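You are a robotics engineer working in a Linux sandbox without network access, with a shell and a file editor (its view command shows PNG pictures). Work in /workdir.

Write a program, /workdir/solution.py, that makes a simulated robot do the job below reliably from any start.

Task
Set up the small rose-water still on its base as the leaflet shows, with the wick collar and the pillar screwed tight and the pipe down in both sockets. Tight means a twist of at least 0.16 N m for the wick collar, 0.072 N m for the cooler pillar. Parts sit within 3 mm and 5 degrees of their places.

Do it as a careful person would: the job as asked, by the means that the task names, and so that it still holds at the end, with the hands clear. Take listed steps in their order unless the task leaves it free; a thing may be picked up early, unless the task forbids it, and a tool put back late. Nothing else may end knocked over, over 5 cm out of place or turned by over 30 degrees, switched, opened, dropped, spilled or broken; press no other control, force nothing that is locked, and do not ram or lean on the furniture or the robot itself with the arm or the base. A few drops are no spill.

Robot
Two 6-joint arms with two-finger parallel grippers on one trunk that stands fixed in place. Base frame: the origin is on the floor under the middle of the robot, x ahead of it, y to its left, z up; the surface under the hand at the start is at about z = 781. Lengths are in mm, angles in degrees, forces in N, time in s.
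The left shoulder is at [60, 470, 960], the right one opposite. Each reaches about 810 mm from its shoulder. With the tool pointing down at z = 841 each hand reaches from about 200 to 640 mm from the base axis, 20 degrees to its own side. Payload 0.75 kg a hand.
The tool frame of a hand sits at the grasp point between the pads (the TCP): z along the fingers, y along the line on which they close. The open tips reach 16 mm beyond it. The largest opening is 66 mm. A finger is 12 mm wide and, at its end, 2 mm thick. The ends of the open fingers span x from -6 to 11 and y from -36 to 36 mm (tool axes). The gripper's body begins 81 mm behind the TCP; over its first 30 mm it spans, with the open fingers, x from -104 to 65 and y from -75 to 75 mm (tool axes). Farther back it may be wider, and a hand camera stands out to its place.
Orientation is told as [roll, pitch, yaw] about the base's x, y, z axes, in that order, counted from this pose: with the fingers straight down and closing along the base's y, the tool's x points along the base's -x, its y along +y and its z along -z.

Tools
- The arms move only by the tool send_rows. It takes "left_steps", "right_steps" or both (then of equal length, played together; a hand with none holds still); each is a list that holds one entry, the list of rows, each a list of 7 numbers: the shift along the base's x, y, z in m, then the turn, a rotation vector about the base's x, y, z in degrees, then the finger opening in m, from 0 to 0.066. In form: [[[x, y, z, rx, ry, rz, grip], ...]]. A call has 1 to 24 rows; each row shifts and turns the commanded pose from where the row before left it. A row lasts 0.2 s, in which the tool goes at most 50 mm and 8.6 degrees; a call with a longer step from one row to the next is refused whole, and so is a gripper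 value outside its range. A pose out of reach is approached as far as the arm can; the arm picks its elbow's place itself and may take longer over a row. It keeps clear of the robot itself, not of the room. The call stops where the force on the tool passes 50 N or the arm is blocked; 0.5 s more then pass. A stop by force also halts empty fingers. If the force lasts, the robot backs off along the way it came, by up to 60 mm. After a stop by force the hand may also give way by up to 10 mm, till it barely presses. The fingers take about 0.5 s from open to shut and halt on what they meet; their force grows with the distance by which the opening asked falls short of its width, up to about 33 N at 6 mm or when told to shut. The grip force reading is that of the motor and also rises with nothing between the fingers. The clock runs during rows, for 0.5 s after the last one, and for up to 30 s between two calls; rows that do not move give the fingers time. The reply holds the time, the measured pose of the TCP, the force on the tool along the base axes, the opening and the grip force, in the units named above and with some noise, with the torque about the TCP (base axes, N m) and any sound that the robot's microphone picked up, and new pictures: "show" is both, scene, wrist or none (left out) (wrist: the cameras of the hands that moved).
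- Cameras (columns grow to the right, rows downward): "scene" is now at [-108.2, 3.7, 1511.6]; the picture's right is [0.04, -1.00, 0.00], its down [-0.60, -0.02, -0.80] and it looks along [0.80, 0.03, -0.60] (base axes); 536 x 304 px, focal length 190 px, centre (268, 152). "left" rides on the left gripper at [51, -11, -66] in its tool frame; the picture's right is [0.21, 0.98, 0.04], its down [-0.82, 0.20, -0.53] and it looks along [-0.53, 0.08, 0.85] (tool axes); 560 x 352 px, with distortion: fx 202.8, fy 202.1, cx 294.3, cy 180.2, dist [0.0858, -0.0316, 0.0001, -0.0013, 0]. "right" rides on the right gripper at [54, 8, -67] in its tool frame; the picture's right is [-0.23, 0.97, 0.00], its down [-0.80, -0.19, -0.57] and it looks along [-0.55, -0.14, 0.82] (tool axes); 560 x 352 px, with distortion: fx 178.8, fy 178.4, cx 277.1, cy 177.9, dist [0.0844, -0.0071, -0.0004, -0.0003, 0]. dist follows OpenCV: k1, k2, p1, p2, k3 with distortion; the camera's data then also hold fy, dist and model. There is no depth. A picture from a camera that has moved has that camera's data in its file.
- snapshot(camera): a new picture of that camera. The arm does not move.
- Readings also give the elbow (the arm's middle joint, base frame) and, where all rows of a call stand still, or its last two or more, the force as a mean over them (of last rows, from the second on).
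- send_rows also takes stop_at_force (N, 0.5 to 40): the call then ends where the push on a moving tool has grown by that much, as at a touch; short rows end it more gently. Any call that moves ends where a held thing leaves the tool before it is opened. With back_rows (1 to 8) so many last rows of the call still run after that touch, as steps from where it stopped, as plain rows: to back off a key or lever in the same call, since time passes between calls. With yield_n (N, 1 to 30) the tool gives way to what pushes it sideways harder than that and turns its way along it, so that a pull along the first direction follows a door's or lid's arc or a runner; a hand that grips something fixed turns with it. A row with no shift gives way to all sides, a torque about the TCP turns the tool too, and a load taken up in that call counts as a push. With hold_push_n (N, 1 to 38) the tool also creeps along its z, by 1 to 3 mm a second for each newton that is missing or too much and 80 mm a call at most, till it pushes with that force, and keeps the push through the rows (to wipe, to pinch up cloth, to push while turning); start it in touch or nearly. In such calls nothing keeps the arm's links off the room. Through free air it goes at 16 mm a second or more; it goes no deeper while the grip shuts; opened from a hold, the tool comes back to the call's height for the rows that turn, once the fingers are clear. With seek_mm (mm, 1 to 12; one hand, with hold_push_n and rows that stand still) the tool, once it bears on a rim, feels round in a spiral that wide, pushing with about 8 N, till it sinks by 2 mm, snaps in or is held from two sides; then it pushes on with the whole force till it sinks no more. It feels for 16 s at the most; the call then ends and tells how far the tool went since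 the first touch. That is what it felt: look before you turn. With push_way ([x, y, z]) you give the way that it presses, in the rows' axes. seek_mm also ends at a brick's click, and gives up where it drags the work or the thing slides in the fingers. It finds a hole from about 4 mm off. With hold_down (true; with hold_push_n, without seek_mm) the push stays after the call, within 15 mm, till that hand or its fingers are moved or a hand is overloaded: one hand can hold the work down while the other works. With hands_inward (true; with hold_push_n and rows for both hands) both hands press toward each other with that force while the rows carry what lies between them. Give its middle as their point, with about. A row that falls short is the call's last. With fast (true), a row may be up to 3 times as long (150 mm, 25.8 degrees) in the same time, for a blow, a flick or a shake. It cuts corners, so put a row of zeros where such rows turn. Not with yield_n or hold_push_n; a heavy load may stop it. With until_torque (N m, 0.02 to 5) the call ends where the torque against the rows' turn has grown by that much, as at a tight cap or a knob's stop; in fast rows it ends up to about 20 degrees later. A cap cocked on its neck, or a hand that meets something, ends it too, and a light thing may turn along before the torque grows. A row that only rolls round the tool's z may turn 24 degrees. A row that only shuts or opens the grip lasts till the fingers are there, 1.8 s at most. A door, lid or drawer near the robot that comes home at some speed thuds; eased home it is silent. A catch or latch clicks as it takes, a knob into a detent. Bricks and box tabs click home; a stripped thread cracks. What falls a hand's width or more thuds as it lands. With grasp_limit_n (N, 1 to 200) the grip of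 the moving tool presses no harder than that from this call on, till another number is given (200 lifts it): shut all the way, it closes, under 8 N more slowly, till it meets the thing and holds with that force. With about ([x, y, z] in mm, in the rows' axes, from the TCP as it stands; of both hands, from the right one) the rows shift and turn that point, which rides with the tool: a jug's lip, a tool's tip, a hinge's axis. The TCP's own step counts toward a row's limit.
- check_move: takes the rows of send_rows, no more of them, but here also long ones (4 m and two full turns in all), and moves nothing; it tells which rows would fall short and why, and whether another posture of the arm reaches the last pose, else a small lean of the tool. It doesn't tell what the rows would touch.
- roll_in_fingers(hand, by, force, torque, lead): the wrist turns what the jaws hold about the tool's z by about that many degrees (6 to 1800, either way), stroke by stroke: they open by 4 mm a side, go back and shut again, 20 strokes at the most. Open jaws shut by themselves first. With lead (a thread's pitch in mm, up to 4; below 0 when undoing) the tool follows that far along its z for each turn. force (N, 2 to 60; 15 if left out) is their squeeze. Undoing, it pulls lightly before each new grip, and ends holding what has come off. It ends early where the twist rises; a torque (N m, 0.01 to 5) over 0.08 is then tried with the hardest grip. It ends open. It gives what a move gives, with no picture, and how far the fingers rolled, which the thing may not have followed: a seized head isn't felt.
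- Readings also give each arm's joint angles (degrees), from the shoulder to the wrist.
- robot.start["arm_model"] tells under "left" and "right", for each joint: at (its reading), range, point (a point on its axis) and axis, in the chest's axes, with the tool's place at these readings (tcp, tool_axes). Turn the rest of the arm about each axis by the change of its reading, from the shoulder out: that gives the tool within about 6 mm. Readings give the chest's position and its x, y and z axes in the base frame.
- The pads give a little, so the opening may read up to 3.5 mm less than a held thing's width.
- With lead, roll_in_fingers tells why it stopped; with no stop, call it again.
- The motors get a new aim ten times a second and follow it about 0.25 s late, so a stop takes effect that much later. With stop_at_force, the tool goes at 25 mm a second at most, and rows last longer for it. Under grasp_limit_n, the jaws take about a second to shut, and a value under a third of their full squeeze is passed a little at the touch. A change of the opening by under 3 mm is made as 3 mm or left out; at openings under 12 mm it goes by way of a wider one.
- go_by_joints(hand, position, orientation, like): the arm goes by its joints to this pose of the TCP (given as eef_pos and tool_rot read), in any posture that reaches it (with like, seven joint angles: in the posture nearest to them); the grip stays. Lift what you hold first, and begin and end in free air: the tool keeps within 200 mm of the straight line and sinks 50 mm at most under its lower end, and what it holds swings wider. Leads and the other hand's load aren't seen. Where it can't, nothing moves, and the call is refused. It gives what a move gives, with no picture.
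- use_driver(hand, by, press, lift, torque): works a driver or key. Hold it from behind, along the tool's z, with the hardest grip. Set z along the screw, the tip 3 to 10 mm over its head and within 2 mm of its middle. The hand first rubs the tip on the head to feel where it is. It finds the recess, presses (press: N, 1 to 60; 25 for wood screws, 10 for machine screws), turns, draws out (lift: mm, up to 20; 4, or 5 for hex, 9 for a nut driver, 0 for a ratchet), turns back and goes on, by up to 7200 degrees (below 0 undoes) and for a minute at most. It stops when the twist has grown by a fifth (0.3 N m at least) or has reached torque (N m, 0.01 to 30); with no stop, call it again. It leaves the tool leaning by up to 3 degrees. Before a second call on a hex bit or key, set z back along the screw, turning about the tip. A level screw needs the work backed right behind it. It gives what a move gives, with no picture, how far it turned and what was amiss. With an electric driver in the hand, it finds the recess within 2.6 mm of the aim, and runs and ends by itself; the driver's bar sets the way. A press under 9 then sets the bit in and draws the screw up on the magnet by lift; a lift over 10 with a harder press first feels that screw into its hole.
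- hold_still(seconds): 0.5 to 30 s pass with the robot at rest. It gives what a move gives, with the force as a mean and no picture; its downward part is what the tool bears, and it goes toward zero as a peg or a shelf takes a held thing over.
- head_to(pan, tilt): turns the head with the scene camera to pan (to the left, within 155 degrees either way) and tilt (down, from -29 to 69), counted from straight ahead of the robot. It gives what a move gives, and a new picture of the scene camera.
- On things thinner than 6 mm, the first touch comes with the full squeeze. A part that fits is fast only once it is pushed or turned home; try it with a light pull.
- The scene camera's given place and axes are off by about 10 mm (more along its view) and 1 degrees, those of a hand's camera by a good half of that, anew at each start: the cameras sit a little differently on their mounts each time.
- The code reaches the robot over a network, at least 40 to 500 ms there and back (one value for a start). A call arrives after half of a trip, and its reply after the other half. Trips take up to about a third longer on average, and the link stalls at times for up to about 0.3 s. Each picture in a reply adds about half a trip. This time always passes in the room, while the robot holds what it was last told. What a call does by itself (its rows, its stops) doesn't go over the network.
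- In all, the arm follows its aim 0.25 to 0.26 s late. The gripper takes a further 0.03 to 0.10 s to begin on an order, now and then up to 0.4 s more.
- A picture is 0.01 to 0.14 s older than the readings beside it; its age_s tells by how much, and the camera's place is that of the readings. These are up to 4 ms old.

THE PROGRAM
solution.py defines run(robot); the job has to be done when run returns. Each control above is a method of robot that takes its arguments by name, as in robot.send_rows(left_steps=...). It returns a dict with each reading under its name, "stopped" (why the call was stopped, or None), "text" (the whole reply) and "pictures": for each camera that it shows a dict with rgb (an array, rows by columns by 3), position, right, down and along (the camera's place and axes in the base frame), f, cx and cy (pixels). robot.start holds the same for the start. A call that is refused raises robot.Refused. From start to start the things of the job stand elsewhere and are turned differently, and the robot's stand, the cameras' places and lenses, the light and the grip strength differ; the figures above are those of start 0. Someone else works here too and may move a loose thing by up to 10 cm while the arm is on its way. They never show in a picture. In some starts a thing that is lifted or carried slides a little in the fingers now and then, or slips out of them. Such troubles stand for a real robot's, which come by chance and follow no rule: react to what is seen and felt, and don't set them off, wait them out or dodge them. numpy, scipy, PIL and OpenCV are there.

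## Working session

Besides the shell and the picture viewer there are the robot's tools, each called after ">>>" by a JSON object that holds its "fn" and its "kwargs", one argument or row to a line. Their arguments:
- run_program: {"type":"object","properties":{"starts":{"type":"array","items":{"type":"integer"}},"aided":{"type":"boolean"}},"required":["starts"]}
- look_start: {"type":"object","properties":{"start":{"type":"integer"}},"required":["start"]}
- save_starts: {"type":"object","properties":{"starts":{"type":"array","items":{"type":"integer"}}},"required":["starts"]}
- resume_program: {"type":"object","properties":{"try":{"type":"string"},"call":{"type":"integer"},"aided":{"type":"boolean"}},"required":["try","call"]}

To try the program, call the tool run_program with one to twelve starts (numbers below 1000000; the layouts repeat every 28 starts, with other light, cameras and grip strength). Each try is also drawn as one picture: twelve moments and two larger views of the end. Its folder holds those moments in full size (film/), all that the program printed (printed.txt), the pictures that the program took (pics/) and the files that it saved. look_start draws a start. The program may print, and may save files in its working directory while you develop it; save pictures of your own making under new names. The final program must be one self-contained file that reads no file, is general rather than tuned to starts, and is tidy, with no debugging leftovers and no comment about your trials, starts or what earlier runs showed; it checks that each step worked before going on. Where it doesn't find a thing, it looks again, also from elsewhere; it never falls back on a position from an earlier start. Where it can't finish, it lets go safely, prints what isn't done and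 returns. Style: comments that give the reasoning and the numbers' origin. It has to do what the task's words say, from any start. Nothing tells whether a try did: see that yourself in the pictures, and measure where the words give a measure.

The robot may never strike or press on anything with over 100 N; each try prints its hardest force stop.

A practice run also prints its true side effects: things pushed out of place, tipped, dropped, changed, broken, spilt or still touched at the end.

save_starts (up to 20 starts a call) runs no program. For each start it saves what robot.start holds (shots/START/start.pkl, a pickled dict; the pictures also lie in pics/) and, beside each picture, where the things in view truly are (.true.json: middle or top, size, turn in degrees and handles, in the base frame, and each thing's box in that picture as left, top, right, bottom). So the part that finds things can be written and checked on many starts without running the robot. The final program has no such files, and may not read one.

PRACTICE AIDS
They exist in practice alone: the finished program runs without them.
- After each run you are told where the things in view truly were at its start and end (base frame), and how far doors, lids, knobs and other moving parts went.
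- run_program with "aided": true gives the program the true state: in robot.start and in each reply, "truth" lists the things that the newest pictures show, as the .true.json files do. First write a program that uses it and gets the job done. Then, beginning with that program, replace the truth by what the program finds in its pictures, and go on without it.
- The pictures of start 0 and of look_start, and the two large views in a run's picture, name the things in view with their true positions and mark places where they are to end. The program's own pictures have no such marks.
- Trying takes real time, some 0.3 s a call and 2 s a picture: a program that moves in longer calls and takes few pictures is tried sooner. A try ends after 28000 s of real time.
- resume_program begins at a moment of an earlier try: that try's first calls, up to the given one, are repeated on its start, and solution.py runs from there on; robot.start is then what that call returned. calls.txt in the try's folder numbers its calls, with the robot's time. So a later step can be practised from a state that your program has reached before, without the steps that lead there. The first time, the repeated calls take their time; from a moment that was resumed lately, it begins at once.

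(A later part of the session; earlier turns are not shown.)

View /workdir/runs/044_start44/mine.png

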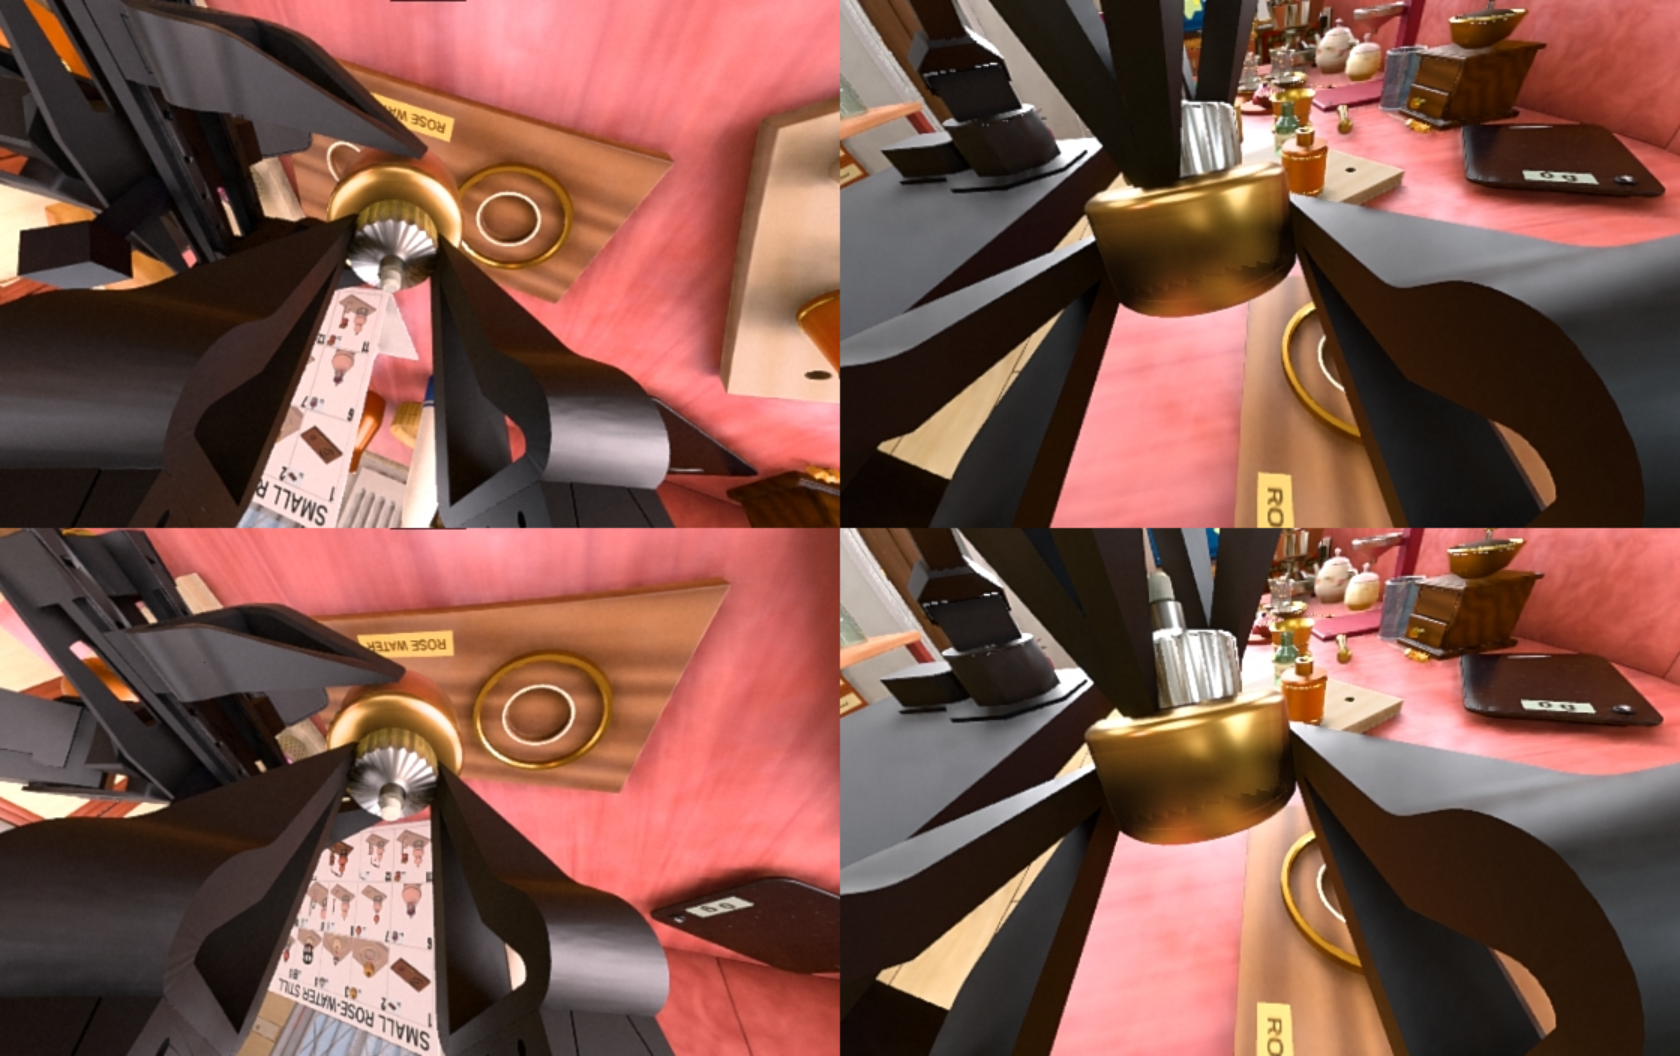

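```bash
cd /workdir && cat dev/rec.py && cat dev/env.py && cat dev/tw6.py dev/tq.py && cat dev/res.py
```

```text
# ---- dev only: recorder
import pickle, time, sys, os, glob
np.set_printoptions(linewidth=200, suppress=True, precision=2)
exec(open('/workdir/dev/tr.py').read())
class Rec:
    def __init__(s, robot):
        s.r = robot; s.start = robot.start; s.Refused = robot.Refused
        s.f = open('log.pkl', 'wb'); s.n = 0; s.put('start', {}, robot.start)
        s.truth = {}; s.see(robot.start)
    def see(s, r):
        for t in r.get('truth') or []: s.truth[t['name']] = t
        if r.get('heard'): dbg('SOUND', s.n, r['heard'])
    def put(s, name, a, r):
        pickle.dump((name, a, r), s.f); s.f.flush()
    def __getattr__(s, name):
        def f(**a):
            r = getattr(s.r, name)(**a); s.n += 1; s.put(name, a, r); s.see(r); return r
        return f
_dbg = open('dbg.txt', 'w')
def dbg(*a): print(*a, file=_dbg, flush=True)
def keep(job, views, errors, landmarks, sightings):
    pickle.dump((errors, landmarks, sightings, [v.frame for v in views]), open('cal2.pkl', 'wb')); dbg('sightings', sightings.astype(int))
def truth(job, arm, thing=None):
    T = job.rig.robot.truth
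    if not T: return
    thing = thing or arm.load
    dbg('     TRUE', job.rig.robot.n, true_off(thing.name, T))
def mark(job, what, name):
    pickle.dump(pack(job), open(f'st_{job.rig.robot.n:04d}.pkl', 'wb')); dbg('==', what, name, 'call', job.rig.robot.n, 't', job.rig.reply['time_s'])
def report(job):
    mark(job, 'end', ''); r = job.rig.robot
    if r.truth:
        r.snapshot(camera='scene')
        for n in SEATS: dbg('FINAL', true_off(n, r.truth))
def _explore(job, plain=Job.explore):
    r = job.rig.robot
    if r.start['time_s'] < 1: return plain(job)
    for f in sorted(glob.glob('/workdir/runs/*/st_*.pkl'))[::-1]:
        S = pickle.load(open(f, 'rb'))
        if abs(S['t'] - r.start['time_s']) < 20 and all(norm(np.array(S['p'][h]) - r.start[h + '_eef_pos']) < 8 for h in HANDS) and S['start'] == os.getcwd().split('start')[-1]: break
    else: raise Exception('no state')
    dbg('resumed', f); unpack(job, S); r.n = int(f[-8:-4]); r.truth = {**S['truth'], **r.truth} if r.truth or 'truth' in r.start else {}
    for a in job.arms: job.rig.snapshot(a.hand)
Job.explore = _explore
import sys,glob,pickle,time,json,os
sys.path.insert(0,'/workdir/dev')
for _f in sorted(glob.glob('/workdir/src/*.py')): exec(compile(open(_f).read(),_f,'exec'))
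from mont import mont
np.set_printoptions(linewidth=200,suppress=True,precision=2)
def load(d):
    L=[]; f=open(d+'/log.pkl','rb')
    while True:
        try: L.append(pickle.load(f))
        except Exception: return L
def truths(L):
    T={}
    for _,_,r in L:
        for t in r.get('truth') or []: T[t['name']]=t
    return T
def dbg(*a): print(*a)
def mkview(n,r,errs,state=None):
    if state is not None: r=dict(state,pictures=r['pictures'])
    v=View(n,r)
    if n in HANDS: v.tool,v.frame=v.placed(errs[n])
    return v
def plane(v,o,ex,ey,xr,yr,z=4,grid=10):
    X,Y=np.meshgrid(np.arange(xr[0],xr[1],1/z),np.arange(yr[1],yr[0],-1/z))
    im=cv2.remap(v.rgb[...,::-1],v.pixels(o+X[...,None]*ex+Y[...,None]*ey).astype(np.float32),None,cv2.INTER_CUBIC)
    if grid:
        for x in range(int(np.ceil(xr[0]/grid))*grid,int(xr[1]),grid):
            for y in range(int(np.ceil(yr[0]/grid))*grid,int(yr[1]),grid):
                c=(int((x-xr[0])*z),int((yr[1]-y)*z)); cv2.drawMarker(im,c,(255,255,0) if x and y else (0,0,255),0,9 if x%50==0 and y%50==0 else 3)
    return im
exec(open('/workdir/dev/tr.py').read())
def overlay(v,ts,half,z,others=(),c=None):
    ts=ts if isinstance(ts,list) else [ts]
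    c=ts[0].middle if c is None else c; d=unit(c-v.eye); ex=unit(np.cross(d,UP)); ey=np.cross(ex,d); im=plane(v,c,ex,ey,(-half,half),(-half,half),z,0)
    for k,t in enumerate(ts):
        p=t.at(visible_outline(t,v,[o for o in [*ts,*others] if o is not t])[0])-v.eye; p=p[p@d>1]; p=p*(norm(c-v.eye)/(p@d))[:,None]
        for x,y in zip(p@ex,p@ey): cv2.circle(im,(int((x+half)*z*4),int((half-y)*z*4)),3,[(255,255,0),(0,255,0),(255,0,255)][k%3],-1,cv2.LINE_AA,2)
    return im
def survey_of(d):
    """calibrated survey views of a run (cached), with its truth"""
    d=sorted(glob.glob(f'/workdir/runs/{d.replace("s","*_start")}'))[-1]; L=load(d); T=truths(L[:13]); views=[]
    for name,a,r in L[1:13]: views+=[View(n,r) for n in r['pictures']]
    if not os.path.exists(d+'/cal2.pkl'):
        r=calibrate(views); pickle.dump((*r,[v.frame for v in views]),open(d+'/cal2.pkl','wb'))
    errs,marks,cnt,fr=pickle.load(open(d+'/cal2.pkl','rb'))
    for v,f in zip(views,fr):
        v.frame=f
        if v.name in HANDS: v.tool=v.placed(errs[v.name])[0]
    return [v for v in views if v.name in HANDS],errs,T,marks,cnt
def rdir(d): return sorted(glob.glob(f'/workdir/runs/{d.replace("s","*_start")}'))[-1]
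def state(d,n=None):
    d=rdir(d); f=sorted(glob.glob(d+'/st_*.pkl'))[-1] if n is None else f'{d}/st_{n:04d}.pkl'; S=pickle.load(open(f,'rb'))
    class Rb: start=S['reply']; truth=S['truth']
    job=Job(Rb); unpack(job,S); return job
def calls(d,lo,hi,text=False):
    L=load(rdir(d))
    for i in range(lo,hi+1):
        n,a,r=L[i]
        if n=='send_rows':
            for h in HANDS:
                if h+'_steps' in a:
                    s=np.array(a[h+'_steps'][0]); print(i,h[0],len(s),(s[:,:3].sum(0)*1000).round(),s[:,3:6].sum(0).round(),round(s[-1,6]*1e3),'gap',r[h+'_finger_gap'],r['time_s'],np.round(r[h+'_eef_pos']),np.delete(r[h+'_joint angles'],2).round(),'F',np.round(r[h+'_contact_force']),r['stopped'] or '')
        else: print(i,n,r.get('stopped') or '')
        if text: print('   ',[l for l in r['text'].split('\n') if not l.startswith(('left','right','time','chest','head'))])
    return L
def views_of(d,lo,hi,job,L=None):
    L=L or load(rdir(d)); errs={a.hand:a.errors for a in job.arms}; st={}; out=[]
    for i,(n,a,r) in enumerate(L[:hi+1]):
        st={**st,**r}
        if i>=lo: out+=[mkview(k,r,errs,st) for k in r.get('pictures',{}) if k in HANDS]
    return out
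import pickle,numpy as np
out=pickle.load(open('/tmp/tw5.pkl','rb'))
for name,due,tq in (('pillar',1476,.072),('collar',1206,.16)):
  print(name)
  for d,n,c in out:
    if n!=name or len(c)<8 or d<'039': continue
    c=np.array(c); step=np.diff(c[:,0]); dy=-((np.diff(c[:,5])+180)%360-180)
    st=np.nonzero(dy>0.5*step)[0]; k=st[-1]+2 if len(st) else 1
    idle={}; tw=[0.]*8; worst=[-1,-1]; hit=None
    for i,(t,T,e,sq,s,y) in enumerate(c):
        idle.setdefault(s,[T-e]); ex=T-np.median(idle[s])
        if t<.65*due: idle[s].append(T)
        else: tw.append(ex)
        a,b=np.median(tw[-5:])-.06,np.median(tw[-8:])
        if i<k-1: worst=np.maximum(worst,[a,b])
        if max(a,b)>tq and hit is None: hit=t
    print(f"{d:7s} n{min(map(len,idle.values()))} stall@{c[k-1,0]:5.0f} end {c[-1,0]:5.0f} hit {hit} free-worst {np.round(worst,3)} sq {c[-1,3]:.0f} last",' '.join(f'{x*100:.0f}' for x in tw[-5:]))
from env import *
L=load(rdir(sys.argv[1]))
for i in range(int(sys.argv[2]),int(sys.argv[3])):
    n,a,r=L[i]
    if n!='send_rows': print(i,n); continue
    h=[k for k in a if k.endswith('steps')][0][:-6]; o='left' if h=='right' else 'right'; s=np.array(a[h+'_steps'][0]); T=truths(L[i:i+1])
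    print(i,h[0],len(s),round(s[-1,6]*1e3),r[h+'_finger_gap'],np.delete(r[h+'_joint angles'],2).round(),np.round(r[h+'_contact_force']),r[h+'_ft_torque'],'| other',np.round(r[o+'_eef_pos']),r[o+'_ft_torque'],[T[k]['yaw'] for k in ('wick collar','spirit burner') if k in T])
import glob,re,sys,numpy as np
for d in sorted(glob.glob(f'/workdir/runs/{sys.argv[1]}_*')):
    try: lines=open(d+'/dbg.txt').read().split('\n')
    except: continue
    o=[]; C={'pillar':[],'collar':[]}; cur=None
    for i,l in enumerate(lines):
        if l.startswith('== '): cur=C[l.split()[2]] if l.startswith('== tighten') else None
        elif l.startswith('   stroke ') and cur is not None and 'TRUE' in lines[i+1] and 'yaw' in lines[i+1]:
            cur.append((float(l.split()[1]),float(l.split()[3]),float(re.search(r'yaw (-?\d+)',lines[i+1]).group(1))))
        m=re.search(r'FINAL (\w+) \[(.*?)\] yaw (\S+) tilt (\S+)',l)
        if m:
            v=np.array(m.group(2).split(),float)
            if np.hypot(*v[:2])>2.5 or abs(v[2])>2.5 or float(m.group(4))>2 or m.group(1) in('drum','pipe') and abs(float(m.group(3)))>3: o.append(f'{m.group(1)}{v} y{m.group(3)} t{m.group(4)}')
        if l.startswith('FINAL collar') and abs(float(l.split()[3]))>1.5: o.append(l[6:])
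    s=''
    for n,c in C.items():
        if len(c)>4:
            c=np.array(c); dy=-((np.diff(c[:,2])+180)%360-180); k=0
            while k<len(dy) and abs(dy[-1-k])<5: k+=1
            s+=f' {n} {c[-1,0]:.0f} stalled×{k} T{np.median(c[-3:,1]):.2f}'
    print(d.split('/')[-1],s,*o,'| fails',sum(l.startswith('FAIL') for l in lines))
```

```bash
cd /workdir && cat src/h_plan.py
```

```text
# ======================================================================================
# Planning holds
# ======================================================================================

BEARINGS = np.arange(0.0, 360.0, 10.0)
SLACK = 14.0        # how much wider than a part the fingers open round it
HANDOVER = 14.0     # what passing a part to the other hand costs, in the units of strain()
RELAY = 28.0        # and what it costs to stand it on the table for the other hand
MASSES = {"pot": 0.6, "ring": 0.55, "drum": 0.45, "head": 0.4}      # in kg, by how the shoulder sags; the rest is light
BETWEEN = np.array([420.0, 0.0])      # a spot that both hands reach with ease


class Grip:
    """A round section of a part that the pads can take: its width, the height down to which the fingertips
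    may go, and how far they pass its axis. The frame's z is the section's axis."""

    def __init__(self, width, low, beyond, frame=np.eye(4), aside=0.0, tilts=(0, 70), cost=0.0):
        self.width, self.low, self.beyond, self.frame, self.aside, self.cost = width, low, beyond, frame, aside, cost
        self.tilts = np.outer([1, -1], np.arange(tilts[0], tilts[1] + 1, 5.0)).ravel()

    def tools(self, scale):
        """The tool's poses in the part's frame, for each tilt all the bearings."""
        bearing, tilt = (x.ravel() for x in np.meshgrid(BEARINGS, self.tilts))
        lean = np.radians(np.abs(tilt))
        height = scale * self.low + np.maximum(self.beyond * np.cos(lean) + 3.5 * np.sin(lean), 5)    # tips are 7 wide
        return (pose(scale * self.frame[:3, 3], self.frame[:3, :3] @ about(2, bearing))
                @ pose(np.multiply.outer(height, UP) + [0, scale * self.aside, 0], about(1, -tilt) @ TOOL_DOWN)
                @ pose(self.beyond * UP - np.where(tilt[:, None] == 0, PAD * UP, PAD)))


UPSIDE_DOWN = pose(rot=about(0, 180))
GRIPS = {
    "base": [Grip(3.5, BASE_TOP + 2.5, 5, pose([*BURNER_WELL, 0]), side * 52.5, (0, 55)) for side in (-1, 1)],   # its brass rim
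    "burner": [Grip(50, 10.5, 9, tilts=(0, 90)), Grip(50, -15, 9, UPSIDE_DOWN, tilts=(55, 90)),
               Grip(28.6, 28, 8, cost=3)],       # its neck, or later the collar on it
    "collar": [Grip(28.6, 2.5, 8), Grip(28.6, -11, 8, UPSIDE_DOWN)],
    "ring": [Grip(4, low, 10, frame, side * 46.8, (0, 60), cost)
             for side in (-1, 1) for low, frame, cost in ((51, np.eye(4), 0), (57, np.eye(4), 3), (-15, UPSIDE_DOWN, 0))],
    "pot": [Grip(56, 69.5, 10, tilts=(0, 80))],
    "basket": [Grip(11.2, 47, 8), Grip(41.4, -20, 8, UPSIDE_DOWN, tilts=(50, 90), cost=3)],
    "head": [Grip(21.4, 65.5, 10), Grip(45.4, -8.5, 6, UPSIDE_DOWN, cost=5)],
    "pillar": [Grip(16.6, 100, 12, tilts=(0, 90)), Grip(16.6, 60, 12, tilts=(50, 90)),
               Grip(16.6, 70, 4, tilts=(50, 120), cost=8)],
    "bottle": [Grip(40, 24, 11, tilts=(0, 90)), Grip(21, 61, 9, cost=4), Grip(40, -20, 11, UPSIDE_DOWN)],
    "funnel": [Grip(41.4, 28, 9, tilts=(0, 90)), Grip(11.8, -14, 8, UPSIDE_DOWN, tilts=(0, 80)),
               Grip(41.4, -39, 6, UPSIDE_DOWN, tilts=(20, 115), cost=5)]
              + [Grip(1.5, 30, 8, aside=side * 20.2, cost=12) for side in (-1, 1)],       # its wall
    "drum": [Grip(21.4, 73, 9), Grip(56, 40, 12, tilts=(0, 90), cost=2)],
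    "pipe": [Grip(17.4, along - 5, beyond, pose([0, 0, PIPE_HEIGHT], about(1, 90)), tilts=(40, 140), cost=cost)
             for along, beyond, cost in ((3, 10, 0), (-17, 10, 5), (17, 10, 4), (-10, 5, 12), (10, 5, 12))],
}


def strain(q):
    """How awkward a posture is: a stretched elbow, a straight or twisted wrist and joints near their ends count."""
    over = np.maximum(np.stack([52 - q[..., 2], 35 - q[..., 4], q[..., 4] - 105, q[..., 1] - 55,
                                (np.abs(q[..., 3]) - 25) / 4, (np.abs(q[..., 5]) - 60) / 8], -1), 0)
    return np.where(within_limits(q), (over ** 2).sum(-1) / 60, np.inf)


def burden(q, load):
    """What the moment on the shoulder costs. With the masses of the arm itself, it lifts 1.34 kg m but not 1.41."""
    elbow, wrist, tool = forward("right", q * [0, 1, 1, 1, 1, 1])
    levers = (np.stack([elbow, wrist, tool[..., :3, 3]], -2) - shoulder("right"))[..., 0] / 1000
    return (np.maximum(levers @ [0.87, 0.83, 0.44 + MASSES.get(load and load.name, 0.1)] - 1.25, 0) / 0.03) ** 2


def stand_off(tool, distance=55.0, rise=0.5):
    """The tool drawn back and up, along the faces of its pads."""
    return tool @ pose(distance * unit(rise * tool[..., 2, :3] * [1, 0, 1] - UP))


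def swung(hold, angles, pitch=0.0):
    """The tool's poses in a part's frame as it screws about the part's axis."""
    return pose(np.multiply.outer(angles, UP) * pitch / 360, about(2, angles)) @ hold


def tool_costs(room, tools, widths, lift=0.0, rise=0.5):
    """The cost of each pose of a tool that has to open there, draw back, and go straight up by `lift`."""
    q = room.arm.joints_for(np.stack([tools, moved(tools, lift * UP), stand_off(tools, 25, rise), stand_off(tools, rise=rise)]))
    costs = strain(q[:2]).mean(0) + burden(q[0], room.load)
    # The camera sees what is under a thing only from the lower side of a leaning hand.
    costs += np.where(within_limits(q).all(0), 8 * np.maximum(tools[:, 2, 0], 0), np.inf)
    for width in np.unique(widths):
        some = np.nonzero(np.isfinite(costs) & (widths == width))[0]
        if len(some):
            balls = tool_balls(min(width + SLACK, FULL_OPENING))
            body, tips = (room.clearance(q[:, some], part, 15).min(0)
                          for part in (balls[balls[:, 2] < -10], balls[balls[:, 2] >= -10]))
            # Where the hand comes within its own error of something, it may brush that: a last resort.
            brush = np.maximum(np.maximum(3 - body, 1.5 - 3 * tips), 0)
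            costs[some] += (15 - body) ** 2 / 12 + np.maximum(5 - tips, 0) + np.where(brush < 4, 20 * brush, np.inf)
    return costs


class Holds:
    """All ways to hold one thing, as flat arrays: the tool's pose in its frame, the width, a cost.
    If a hand has the thing already, that hold comes first."""

    def __init__(self, thing, holder=None):
        self.thing = thing
        kinds = [(grip.tools(thing.scale), grip.width * thing.scale, grip.cost) for grip in GRIPS[thing.name]]
        if holder:
            kinds.insert(0, (swung(holder.hold, BEARINGS), holder.gap, 0.0))
        skin, costs = cKDTree(thing.scale * thing.shape.skin), []
        for tools, width, cost in kinds:
            # The thing may touch the hand nowhere but at the pads.
            balls = tool_balls(width + 6)
            touch = skin.query(transform(tools, balls[:, :3]), distance_upper_bound=50)[0] < balls[:, 3]
            costs.append(np.where(touch.any(1), np.inf, cost + 2 * (1 - tools[:, 2, 2] ** 2)))
        if holder:
            costs[0][:] = 0
        self.tools, self.cost = np.vstack([kind[0] for kind in kinds]), np.concatenate(costs)
        self.widths = np.concatenate([np.full(len(tools), width) for tools, width, _ in kinds])

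    def costs_at(self, room, frame, lift, any_bearing=False):
        costs = tool_costs(room, frame @ self.tools, self.widths, lift)
        return np.repeat(costs.reshape(-1, len(BEARINGS)).min(1), len(BEARINGS)) if any_bearing else costs

    def hand_balls(self, index):
        """The hand at these holds, with its fingers both shut and open."""
        widths, kind = np.unique(self.widths[index], return_inverse=True)
        balls = np.array([np.vstack([tool_balls(width), tool_balls(width + SLACK)[len(HAND_BALLS):]]) for width in widths])
        return transform(self.tools[index], balls[kind, :, :3]), balls[0, :, 3]

    def chain(self, take, put):
        """The cheapest sequence of (arm, hold) from taking the thing to putting it, with up to two handovers.
        `take` and `put` give each arm's cost for each hold."""
        best, lowest = [], np.inf
        for count in (1, 2, 3):
            for arm in take:
                arms = [arm, arm.other, arm][:count]
                costs = np.tile(self.cost, (count, 1))
                costs[0] += take[arm]
                costs[-1] += put[arms[-1]] + (count - 1) * HANDOVER
                if costs.min(1).sum() >= lowest or any(arm.load not in (None, self.thing) for arm in arms):
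                    continue
                odds = np.exp((costs.min(1, keepdims=True) - costs) / 8)
                tries = np.array([RANDOM.choice(len(row), 150000, p=row / row.sum()) for row in odds])
                apart = angle_between(self.tools[tries[1:], :3, 2], self.tools[tries[:-1], :3, 2])
                totals = np.take_along_axis(costs, tries, 1).sum(0) + np.maximum(120 - apart, 0).sum(0) / 4
                for some in np.split(np.argsort(totals + RANDOM.uniform(0, 4, len(totals)))[:20000], 100):
                    if totals[some].mean() + 5 > lowest:
                        break
                    for first, second in zip(tries[:, some], tries[1:, some]):
                        gap = ball_gap(self.hand_balls(first), self.hand_balls(second))
                        totals[some] += np.where(gap > 4, np.maximum(12 - gap, 0), np.inf)
                    if totals[some].min() < lowest:
                        best, lowest = list(zip(arms, tries[:, some[totals[some].argmin()]])), totals[some].min()
        return best, lowest


def meeting_place(scene, thing, hands, lean):
    """A frame in the air for a thing, leaning by `lean` at the most, that suits all (arm, hold, width) of `hands`.
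    It is low and well over the table, in case of a slip."""
    count = 20000
    spots = RANDOM.uniform([scene.front, -160, scene.table + 60], [scene.front + 220, 160, scene.table + 350], (count, 3))
    tilts = np.degrees(np.arccos(RANDOM.uniform(np.cos(np.radians(lean)), 1, count)))
    rots = about(2, RANDOM.uniform(0, 360, count)) @ about(1, tilts) @ about(2, RANDOM.uniform(0, 360, count))
    frames = pose(spots, rots) @ pose(-thing.scale * thing.shape.middle)
    costs = (spots[:, 2] - scene.table) / 50 + tilts / 60 + np.maximum(scene.front + 70 - spots[:, 0], 0) / 20
    some = np.argsort(costs + sum(strain(arm.joints_for(frames @ tool)) for arm, tool, _ in hands))[:800]
    frames, costs = frames[some], costs[some]
    for arm, tool, width in hands:
        room = Room(scene, arm, thing, PARKED)
        costs += tool_costs(room, frames @ tool, width, rise=0)
        alive = np.isfinite(costs)
        if not alive.any():
            raise Failure(f"the hands can meet nowhere with the {thing.name}")
        balls = np.vstack([tool_balls(width), load_balls(thing, thing.frame @ tool)])
        costs[alive] += 40 - room.clearance(arm.joints_for(frames[alive] @ tool), balls, 40)
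    dbg("  meet", costs.min().round(1), spots[some][costs.argmin()].round(), tilts[some][costs.argmin()].round())
    return frames[costs.argmin()], costs.min()


def allowed_lean(thing):
    """Vessels with something in them stay about upright."""
    return 35 if thing.name in ("burner", "pot", "basket") and thing.frame[2, 2] > 0.75 else 180


def plan_passage(scene, arms, thing, put):
    """The list of (arm, hold, width) by which a thing gets into a hold for which put(holds, room) gives a low cost."""
    holder = next((arm for arm in arms if arm.load is thing), None)
    holds = Holds(thing, holder)
    rooms = {arm: Room(scene, arm, thing, PARKED) for arm in arms}
    if holder:
        take = {arm: np.full(len(holds.cost), np.inf) for arm in arms}
        take[holder][0] = 0
    else:
        take = {arm: holds.costs_at(rooms[arm], thing.frame, 40) for arm in arms}
    put = {arm: put(holds, rooms[arm]) for arm in arms}
    best, lowest = None, np.inf
    for attempt in range(10):
        links, cost = holds.chain(take, put)
        hands = [(arm, holds.tools[index], holds.widths[index]) for arm, index in links]
        with suppress(Failure):
            cost += sum(meeting_place(scene, thing, pair, allowed_lean(thing))[1] for pair in zip(hands, hands[1:]))
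            if cost < lowest:
                best, lowest = hands, cost
        if len(links) < 2 or lowest < 45 + 20 * attempt:
            break
        # The next attempt is steered toward other tilts.
        for _, index in links:
            holds.cost += 3 * (norm(holds.tools[:, 2, :3] - holds.tools[index, 2, :3]) < 0.25)
    if best is None:
        raise Failure(f"no hand can bring the {thing.name} to its place")
    dbg(thing.name, round(lowest, 1), [(a.hand, round(w), round(angle_between(t[:3, 2], -UP))) for a, t, w in best])
    return best


def best_stroke(costs):
    """For each row of holds the run of bearings that gives the longest clockwise stroke for its strain.
    Returns, by the hold that a stroke starts at, its price and its length."""
    rows, spans = costs.reshape(-1, len(BEARINGS)), np.arange(2, 25)
    worst = np.maximum.accumulate([np.roll(rows, k, 1).ravel() for k in range(spans[-1] + 1)])
    prices = worst[spans] + 150 / spans[:, None]
    return prices.min(0), BEARINGS[spans[prices.argmin(0)]]


def plan_strokes(scene, arms, thing, rise):
    """The arm, the hold at which its strokes begin, the width there, and the length of a stroke."""
    holds, plans = Holds(thing), []
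    for arm in arms:
        room = Room(scene, arm, thing, None if arm.other.load else PARKED)
        costs = np.maximum(*(tool_costs(room, thing.frame @ pose(-sunk * UP) @ holds.tools, holds.widths, rise=rise)
                             for sunk in (0, max(scene.misfit(thing.name)[1], 0))))
        # In the air the part can be turned to the hand, which then only has to roll.
        prices, spans = best_stroke(costs + holds.cost * (1 if rise else 20))
        index = prices.argmin()
        plans.append((prices[index], arm, holds.tools[index], holds.widths[index], spans[index]))
    price, *plan = min(plans, key=lambda plan: plan[0])
    dbg("  strokes", round(price, 1), plan[0].hand, angle_between(plan[1][:3, 2], -UP).round(), plan[1][2, 3].round(), plan[3])
    if not np.isfinite(price):
        raise Failure(f"no hand has room to turn the {thing.name}")
    return plan


def hold_like(arm, width, tilt, leeway=40):
    """Costs for plan_passage() that ask for this arm (or any), a section of about this width, and about this tilt."""
    return lambda holds, room: np.where((arm in (None, room.arm)) & (np.abs(holds.widths - width) < 12),
                                        (angle_between(holds.tools[:, :3, 2], -UP) - tilt) ** 2 / leeway, np.inf)


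def direct_cost(scene, arm, thing, put):
    """What it costs one arm to take a thing with a hold that also serves put()."""
    holds, room = Holds(thing), Room(scene, arm, thing, PARKED)
    return (holds.cost + holds.costs_at(room, thing.frame, 40) + put(holds, room)).min()


def hold_for(frame, lift):
    """Costs for plan_passage() that ask for a hold with which the thing can be let down into this frame."""
    return lambda holds, room: holds.costs_at(room, frame, lift, holds.thing.shape.round)


def resting_places(scene, thing):
    """Frames in which a thing can rest clear of the others, and their costs. Upright and between the arms is best."""
    count = 25000
    stances = np.array([np.eye(3)] * 4 * (thing.name not in HOLE_DEPTHS) + lying_turns(thing.shape))
    kind = RANDOM.integers(len(stances), size=count)
    edges = thing.scale * (thing.shape.edge - thing.shape.middle) @ np.swapaxes(stances, 1, 2)
    radii, heights = norm(edges[..., :2]).max(1)[kind], -edges[..., 2].min(1)[kind]
    spots = RANDOM.normal(BETWEEN, np.outer(RANDOM.uniform(1, 2.2, count), [60, 120]))
    low, high = (scene.ground(spots, side * (radii + 5)) for side in (-1, 1))
    skins = np.vstack([other.at(other.shape.skin) for other in scene.others(thing) if not other.root.carrier])
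    taken = np.vstack([scene.clutter, skins[skins[:, 2] > scene.ground(skins[:, :2], 1)[:, 2] + 3]])
    free = (low[:, 2] == high[:, 2]) & (cKDTree(taken[:, :2]).query(spots)[0] > radii + 12) & (spots[:, 0] > scene.front + 20)
    costs = 40 * (stances[kind, 2, 2] < 0.99) + norm(spots - BETWEEN) / 5
    frames = pose(high + np.outer(heights, UP), about(2, RANDOM.uniform(0, 360, count)) @ stances[kind])
    return frames[free][:4000] @ pose(-thing.scale * thing.shape.middle), costs[free][:4000]


def vantage(scene, arm, tool, mouth):
    """A pose near that of `tool` from which the camera sees the mouth of a seat past the fingers and their load."""
    shifts = RANDOM.uniform([-100, -100, 0], [100, 100, 70], (200, 3)) * np.linspace(0, 1, 200)[:, None] ** 0.5
    tools, load = moved(tool, shifts), arm.load
    rim = transform(mouth, about(2, BEARINGS[::3]) @ [25, 0, 0])
    # Fingers and load keep their places in the picture, so the last picture tells what they would hide.
    points = transform(arm.view.tool @ inverse(tools), rim).reshape(-1, 3)
    triangles = transform(arm.view.tool @ load.local, load.scale * load.shape.triangles)
    seen = (arm.view.sees(points) & ~hidden(arm.view.eye, points, triangles)).reshape(len(tools), -1).mean(1)
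    q = arm.joints_for(tools)
    costs = strain(q) + burden(q, load) + norm(shifts) / 10 - 40 * seen
    alive = np.isfinite(costs)
    if alive.any():
        costs[alive] -= 4 * Room(scene, arm).clearance(q[alive], hand_and_load(arm))
    dbg("   vantage", shifts[costs.argmin()].round(), seen[0].round(1), seen[costs.argmin()].round(1))
    return tools[costs.argmin()]


def lookout(scene, arm, points, axis, eyes):
    """A posture from which the camera has a near and clear view of some points, from another side than these eyes."""
    count, middle = 25000, points.mean(0)
    # Heights show best from the side; the rim of a seat hides least from above.
    bearings, slopes, rolls, distances, squints = RANDOM.uniform([0, 25, 0, 110, -15], [360, 95, 360, 330, 30], (count, 5)).T
    cameras = (pose(middle, about(2, bearings) @ about(1, 180 + slopes) @ about(2, rolls))
               @ pose(-np.outer(distances, UP), about(0, -squints)))
    q, ways = arm.joints_for(cameras @ inverse(arm.view.frame) @ arm.view.tool), cameras[:, :3, 3] - middle
    seen = arm.view.sees(transform(arm.view.frame @ inverse(cameras), points))
    apart = np.min([angle_between(ways, eye - middle) for eye in eyes], 0)
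    costs = (distances / 10 + np.maximum(70 - apart, 0) / 2.5 + np.abs(angle_between(ways, axis) - 62) / 4
             - 40 * seen.mean(1) + strain(q) / 4)
    room, order = Room(scene, arm), np.argsort(costs)[:np.isfinite(costs).sum()]
    batches = (batch[room.clearance(q[batch], tool_balls(arm.opening), 40) > 35] for batch in np.array_split(order, 12))
    some = list(islice(chain.from_iterable(batches), 250))
    if not some:
        raise Failure(f"the {arm.hand} hand has no place to look from")
    triangles = np.vstack([other.at(other.shape.triangles) for other in scene.others(None) if other.carrier]
                          + [np.zeros((0, 3, 3))])
    other_arm = arm_balls(arm.other, arm.other.q, tool_balls(arm.other.gap))

    def screened(eye):
        lines = np.linspace(eye, points, 40, axis=1), np.zeros(40)
        return np.mean(hidden(eye, points, triangles) | (ball_gap(lines, other_arm) < 4))

    return q[min(some, key=lambda k: costs[k] + 40 * screened(cameras[k, :3, 3]))]


def far_reach(base, frames):
    """By how much the stud and the burner's well lie too far from the shoulders on their sides, with the base in these
    frames. At 700 mm a hand can turn the pillar by 80 degrees a stroke, at 760 mm hardly at all."""
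    stud, well = (transform(frames, base.scale * np.array([[*spot, 0]]))[..., 0, :2] for spot in (STUD, BURNER_WELL))
    near_stud, near_well = (shoulder(hand)[:2] for hand in HANDS[::1 if base.frame[1, 0] > 0 else -1])
    return np.maximum(norm(stud - near_stud) - 700, norm(well - near_well) - 670)


def nearer_place(scene):
    """A frame for the base that is easier to reach. It stays well within the 50 mm and 30 degrees that are allowed."""
    base, count = scene.things["base"], 1500
    shifts = about(2, RANDOM.uniform(0, 360, count))[..., 0] * np.linspace(0, 1, count)[:, None] ** 0.5 * 32
    yaws = RANDOM.uniform(-14, 14, count) * (np.arange(count) > 0)
    frames = moved(base.frame, shifts) @ pose(rot=about(2, yaws))
    rim = np.clip(about(2, np.arange(0, 360, 3)) @ [200, 0, 0], [*-BASE_HALF, 10], [*BASE_HALF, 10])
    rims = transform(frames, base.scale * rim)
    skins = cKDTree(np.vstack([scene.clutter] + [other.at(other.shape.skin[::5]) for other in scene.others(base)]))
    gaps = np.min([skins.query(rims, distance_upper_bound=40)[0] - 25] + [board.distance(rims) for board in scene.boards], 0)
    costs = np.maximum(far_reach(base, frames), 0) + norm(shifts) / 8 + np.abs(yaws) / 3
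    return frames[np.where(gaps.min(1) >= min(gaps[0].min(), 6), costs, np.inf).argmin()]
```

```bash
cd /workdir && cat src/d_shapes.py
```

```text
# ======================================================================================
# The shapes of the parts
# ======================================================================================

def lathe(profile, frame=np.eye(4), sides=32):
    """Rings of points round the z axis of a frame. The profile lists (radius, height) from the foot up the
    outside and down the inside; a name in it gives the material from the point before it on."""
    rings, materials, material = [], [], None
    for entry in profile:
        if isinstance(entry, str):
            material = entry
        else:
            rings.append(about(2, (np.arange(sides) + 0.5) * 360 / sides) @ [entry[0], 0, entry[1]])
            materials.append(material)
    return transform(frame, np.array(rings)), materials[1:]


def block(material, low, high):
    size = np.subtract(high, low)
    frame = pose(np.add(low, high) / 2, np.diag(size * [0.5 ** 0.5, 0.5 ** 0.5, 0.5]))
    return lathe([material, (0, -1), (1, -1), (1, 1), (0, 1)], frame, 4)


def bent_tube(material, radius, half_span, height, bend, ends):
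    """An arch in the x-z plane, with its two legs ending at these heights."""
    frames = [pose([side * (half_span - bend), 0, height - bend], about(1, angle + 45 * side + 45)) @ pose([-bend, 0, 0])
              for side in (-1, 1) for angle in range(0, 91, 18)]
    frames = [pose([-half_span, 0, ends[0]])] + frames + [pose([half_span, 0, ends[1]], about(1, 180))]
    return np.vstack([lathe([(radius, 0)], frame, 16)[0] for frame in frames]), [material] * (len(frames) - 1)


def hidden(eye, points, triangles):
    """Which points lie behind any of these triangles."""
    a, b, c = (triangles - eye).transpose(1, 0, 2)
    planes = np.stack([np.cross(b, c), np.cross(c, a), np.cross(a, b)])
    volume = (a * planes[0]).sum(1)
    planes = (planes[:, volume < -1e-3] / volume[volume < -1e-3, None]).astype(np.float32)
    # A point is drawn a little toward the eye, so that its own faces do not hide it.
    shares = planes @ (points - eye - 2.5 * unit(points - eye)).T.astype(np.float32)
    return ((shares.min(0) >= 0) & (shares.sum(0) > 1)).any(0)


class Shape:
    """Triangles, points on the faces, and points on the edges between faces, with the normals on both sides."""

    def __init__(self, *pieces):
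        triangles, edges, skin = [], [], []
        for rings, materials in pieces:
            paint = 1 + np.unique(materials, return_inverse=True)[1][:, None, None]
            ahead = np.roll(rings, -1, 1)
            corners = rings[:-1], ahead[:-1], ahead[1:], rings[1:]
            normal = unit(np.cross(corners[2] - corners[0], corners[3] - corners[1]))
            face = np.concatenate([normal, np.broadcast_to(paint, normal[..., :1].shape)], -1)
            padded = np.concatenate([face[:1] * [1, 1, 1, -1], face, face[-1:] * [1, 1, 1, -1]])
            edges += [np.concatenate([rings, ahead, padded[:-1], padded[1:]], -1).reshape(-1, 14),
                      np.concatenate([rings[:-1], rings[1:], np.roll(face, 1, 1), face], -1).reshape(-1, 14)]
            triangles += [np.stack([corners[0], corners[k], corners[k + 1]], -2).reshape(-1, 3, 3) for k in (1, 2)]
            for a, b, c, d in zip(*(corner.reshape(-1, 3) for corner in corners)):
                grid = np.meshgrid(spaced(norm(b + c - a - d) / 2, 3), spaced(norm(d - a), 3))
                u, v = (share.reshape(-1, 1) for share in grid)
                skin.append((a + u * (b - a)) * (1 - v) + (d + u * (c - d)) * v)
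        self.triangles, self.skin, edges = np.vstack(triangles), np.vstack(skin), np.vstack(edges)
        edges = edges[norm(edges[:, 3:6] - edges[:, :3]) > 0.05]
        shares = [spaced(length, 2.5) for length in norm(edges[:, 3:6] - edges[:, :3])]
        counts = np.array([len(share) for share in shares])
        edges = np.repeat(edges, counts, 0)
        self.edge = edges[:, :3] + np.concatenate(shares)[:, None] * (edges[:, 3:6] - edges[:, :3])
        self.edge_step = (edges[:, 3:6] - edges[:, :3]) / np.repeat(counts, counts)[:, None]
        self.sides = edges[:, 6:9], edges[:, 10:13]
        # A crease or a change of material shows from any side; a gentle bend only where it is the skyline.
        self.sharp = (angle_between(*self.sides) > 38) | (edges[:, 9] != edges[:, 13])
        self.middle = (self.edge.min(0) + self.edge.max(0)) / 2
        self.radius = norm(self.edge - self.middle).max()
        self.round = len(pieces) == 1

    def outline(self, eye):
        """The edge points that show from an eye, unless something hides them, and the step from each to the next."""
        first, second = (((eye - self.edge) * normal).sum(1) > 0 for normal in self.sides)
        shows = (first != second) | (first & self.sharp)
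        return self.edge[shows], self.edge_step[shows]

    @lru_cache(maxsize=None)
    def sketch(self, x, y, z, octave):
        """64 points spread evenly over the outline as seen from this direction and 2 ** octave mm away, each
        followed by its neighbour along the edge. Every leading part of them is spread evenly too."""
        way = unit(np.array([x, y, z], float))
        eye = self.middle + 2.0 ** octave * way
        points, steps = self.outline(eye)
        length = np.cumsum(norm(np.cross(steps, way)))
        golden = (np.arange(200) * 0.618034 + way.sum()) % 1
        some = np.searchsorted(length, golden * length[-1])
        some = some[np.argsort(hidden(eye, points[some], self.triangles), kind="stable")[:64]]
        return np.stack([points[some], points[some] + unit(steps[some])], 1).astype(np.float32)


def spaced(length, step):
    count = int(length / step) + 1
    return (np.arange(count) + 0.5) / count


# Sizes are measured from close pictures of the kit. A kit as a whole may be some percent larger or smaller.
BOARD_TOP, BASE_TOP, BASE_HALF = 22.0, 20.0, np.array([159, 81.5])
BURNER_WELL, BOTTLE_WELL, STUD = (-72.3, 0.0), (91.3, 0.0), (91.3, 56.2)
EYE = np.array([0.0, 56.2, 27.3])      # the lower mouth of the drum's eye
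PIPE_HALF_SPAN, PIPE_HEIGHT, PIPE_STEP = 81.8, 74.0, 26.0
SHAPES = {
    "base": Shape(
        block("walnut", (*-BASE_HALF, 4), (*BASE_HALF, BASE_TOP)),
        block("label", (-2, -70, BASE_TOP), (80, -52.4, BASE_TOP + 0.4)),
        lathe(["brass", (54.1, 0), (54.1, 8.2), (52, 8.2), (50.1, 5), (50.1, 0)], pose([*BURNER_WELL, BASE_TOP])),
        lathe(["white", (29.1, 0.7), (26.3, 0.7)], pose([*BURNER_WELL, BASE_TOP])),
        lathe(["white", (24.3, 0.7), (21.3, 0.7)], pose([*BOTTLE_WELL, BASE_TOP])),
        lathe(["brass", (2.7, 0), (2.7, 12.6), (0, 12.6)], pose([*STUD, BASE_TOP]), 12)),
    "burner": Shape(lathe(["brass", (0, 0), (25, 0), (25, 22.2), (22.8, 24.8), (9.9, 25.7), (9.9, 35), (7.5, 35),
                           (7.5, 27), (0, 27)])),
    "collar": Shape(lathe(["steel", (0, 11), (10, 11), (10, 0), (14.3, 0), (14.3, 13), (3.9, 15.2), (3.9, 20.7),
                           (2.8, 20.7), "white", (2.8, 25.5), (0, 25.5)])),
    "ring": Shape(lathe(["iron", (45, 0), (48.7, 0), (48.7, 68.3), (45, 68.3), (45, 0)])),
    "pot": Shape(lathe(["copper", (0, 0), (42.6, 0), (42.6, 7.6), (49.9, 7.6), (53.7, 21.7), (55.5, 33.2), "brass",
                        (55.5, 34.6), "copper", (50, 47), (43.5, 57), (31, 64.6), (28.2, 67.2), (28.2, 84.6),
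                        (25.4, 84.6), "steel", (24.6, 67), "dark", (21.2, 67), (0, 20)])),
    "basket": Shape(lathe(["steel", (0, 0), (18.1, 0), (20.7, 3.4), (20.7, 29), (23.7, 29), (23.7, 31.9), (20.2, 31.9),
                           "petal", (19, 28.5), (2.3, 26.4), "steel", (2.3, 46), (5.6, 46), (5.6, 58.8), (0, 58.8)])),
    "head": Shape(lathe(["copper", (0, 0), (22.7, 0), (22.7, 9.6), (29.8, 9.6), (29.8, 11.6), (25, 11.6), (34.3, 23.1),
                         (37.6, 31), (37.5, 35), (35, 40), (22.7, 52.3), (10.7, 63.6), "brass", (10.7, 80.8),
                         (7.7, 80.8), (5.5, 77.4), "dark", (5.5, 62), (0, 62)])),
    "pillar": Shape(lathe(["brass", (0, 0), (8.3, 0), (8.3, 8.1), "walnut", (8.3, 123.5), "brass", (8.3, 131),
                           "walnut", (4.6, 131), (4.6, 158.5), (2.7, 161.7), (0, 161.7)], sides=20)),
    "bottle": Shape(lathe(["glass", (0, 0), (20, 0), (20, 16.8), "white", (20, 36.7), "glass", (20, 44.7), (16.2, 52.6),
                           (9.8, 59.5), (9.8, 66), (11.2, 74.5), (7.8, 74.5), (7.8, 59.5)])),
    "funnel": Shape(lathe(["brass", (3.4, 0), (4.2, 0), (5.9, 5.9), (5.9, 15.6), (9.7, 15.6), (20.7, 30.4), (20.7, 39.7),
                           (20.2, 39.7), (20.2, 30.6), (5.3, 17), "dark", (3.4, 0)])),
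    "drum": Shape(
        lathe(["brass", (0, 0), (3.5, 0), (3.5, 13.3), "copper", (28, 13.3), (28, 18.3), "brass", (28, 20.1), "copper",
               (28, 61.7), "brass", (28, 63.5), "copper", (28, 69), (10.7, 71.5), "brass", (10.7, 86.8), (7.6, 86.8),
               (5.5, 83.7), "dark", (5.5, 68), (0, 68)]),
        lathe(["brass", (4.9, 0), (9.4, 0), (9.4, 27), (4.9, 27), "dark", (4.9, 0)], pose(EYE), 20),
        block("brass", (-2, 28, 32), (2, 47, 50))),
    "pipe": Shape(
        bent_tube("copper", 4.7, PIPE_HALF_SPAN, PIPE_HEIGHT, 22, (PIPE_STEP, 0)),
        lathe(["leather", (4.7, -24.3), (8.7, -24.3), (8.7, 24.3), (4.7, 24.3)], pose([0, 0, PIPE_HEIGHT], about(1, 90)), 20)),
    # On the board the pipe's ends differ only in this: the short leg stands in a post, the long one is bare.
    "pipe ends": Shape(lathe(["pine", (9.3, 17.5), (9.3, 44), (5.5, 44)], pose([-PIPE_HALF_SPAN, 0, 0])),
                       lathe(["copper", (4.7, 17.5), (4.7, 44)], pose([PIPE_HALF_SPAN, 0, 0]))),
    # In the air they differ by this stretch of the long leg.
    "pipe tip": Shape(lathe(["copper", (0, 0), (4.7, 0), (4.7, PIPE_STEP - 3)], pose([PIPE_HALF_SPAN, 0, 0]))),
    # Only its knob tells a basket in the pot from the rings of an empty neck.
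    "basket knob": Shape(lathe(["steel", (2.3, 34), (2.3, 46), (5.6, 46), (5.6, 58.8), (0, 58.8)])),
}
```

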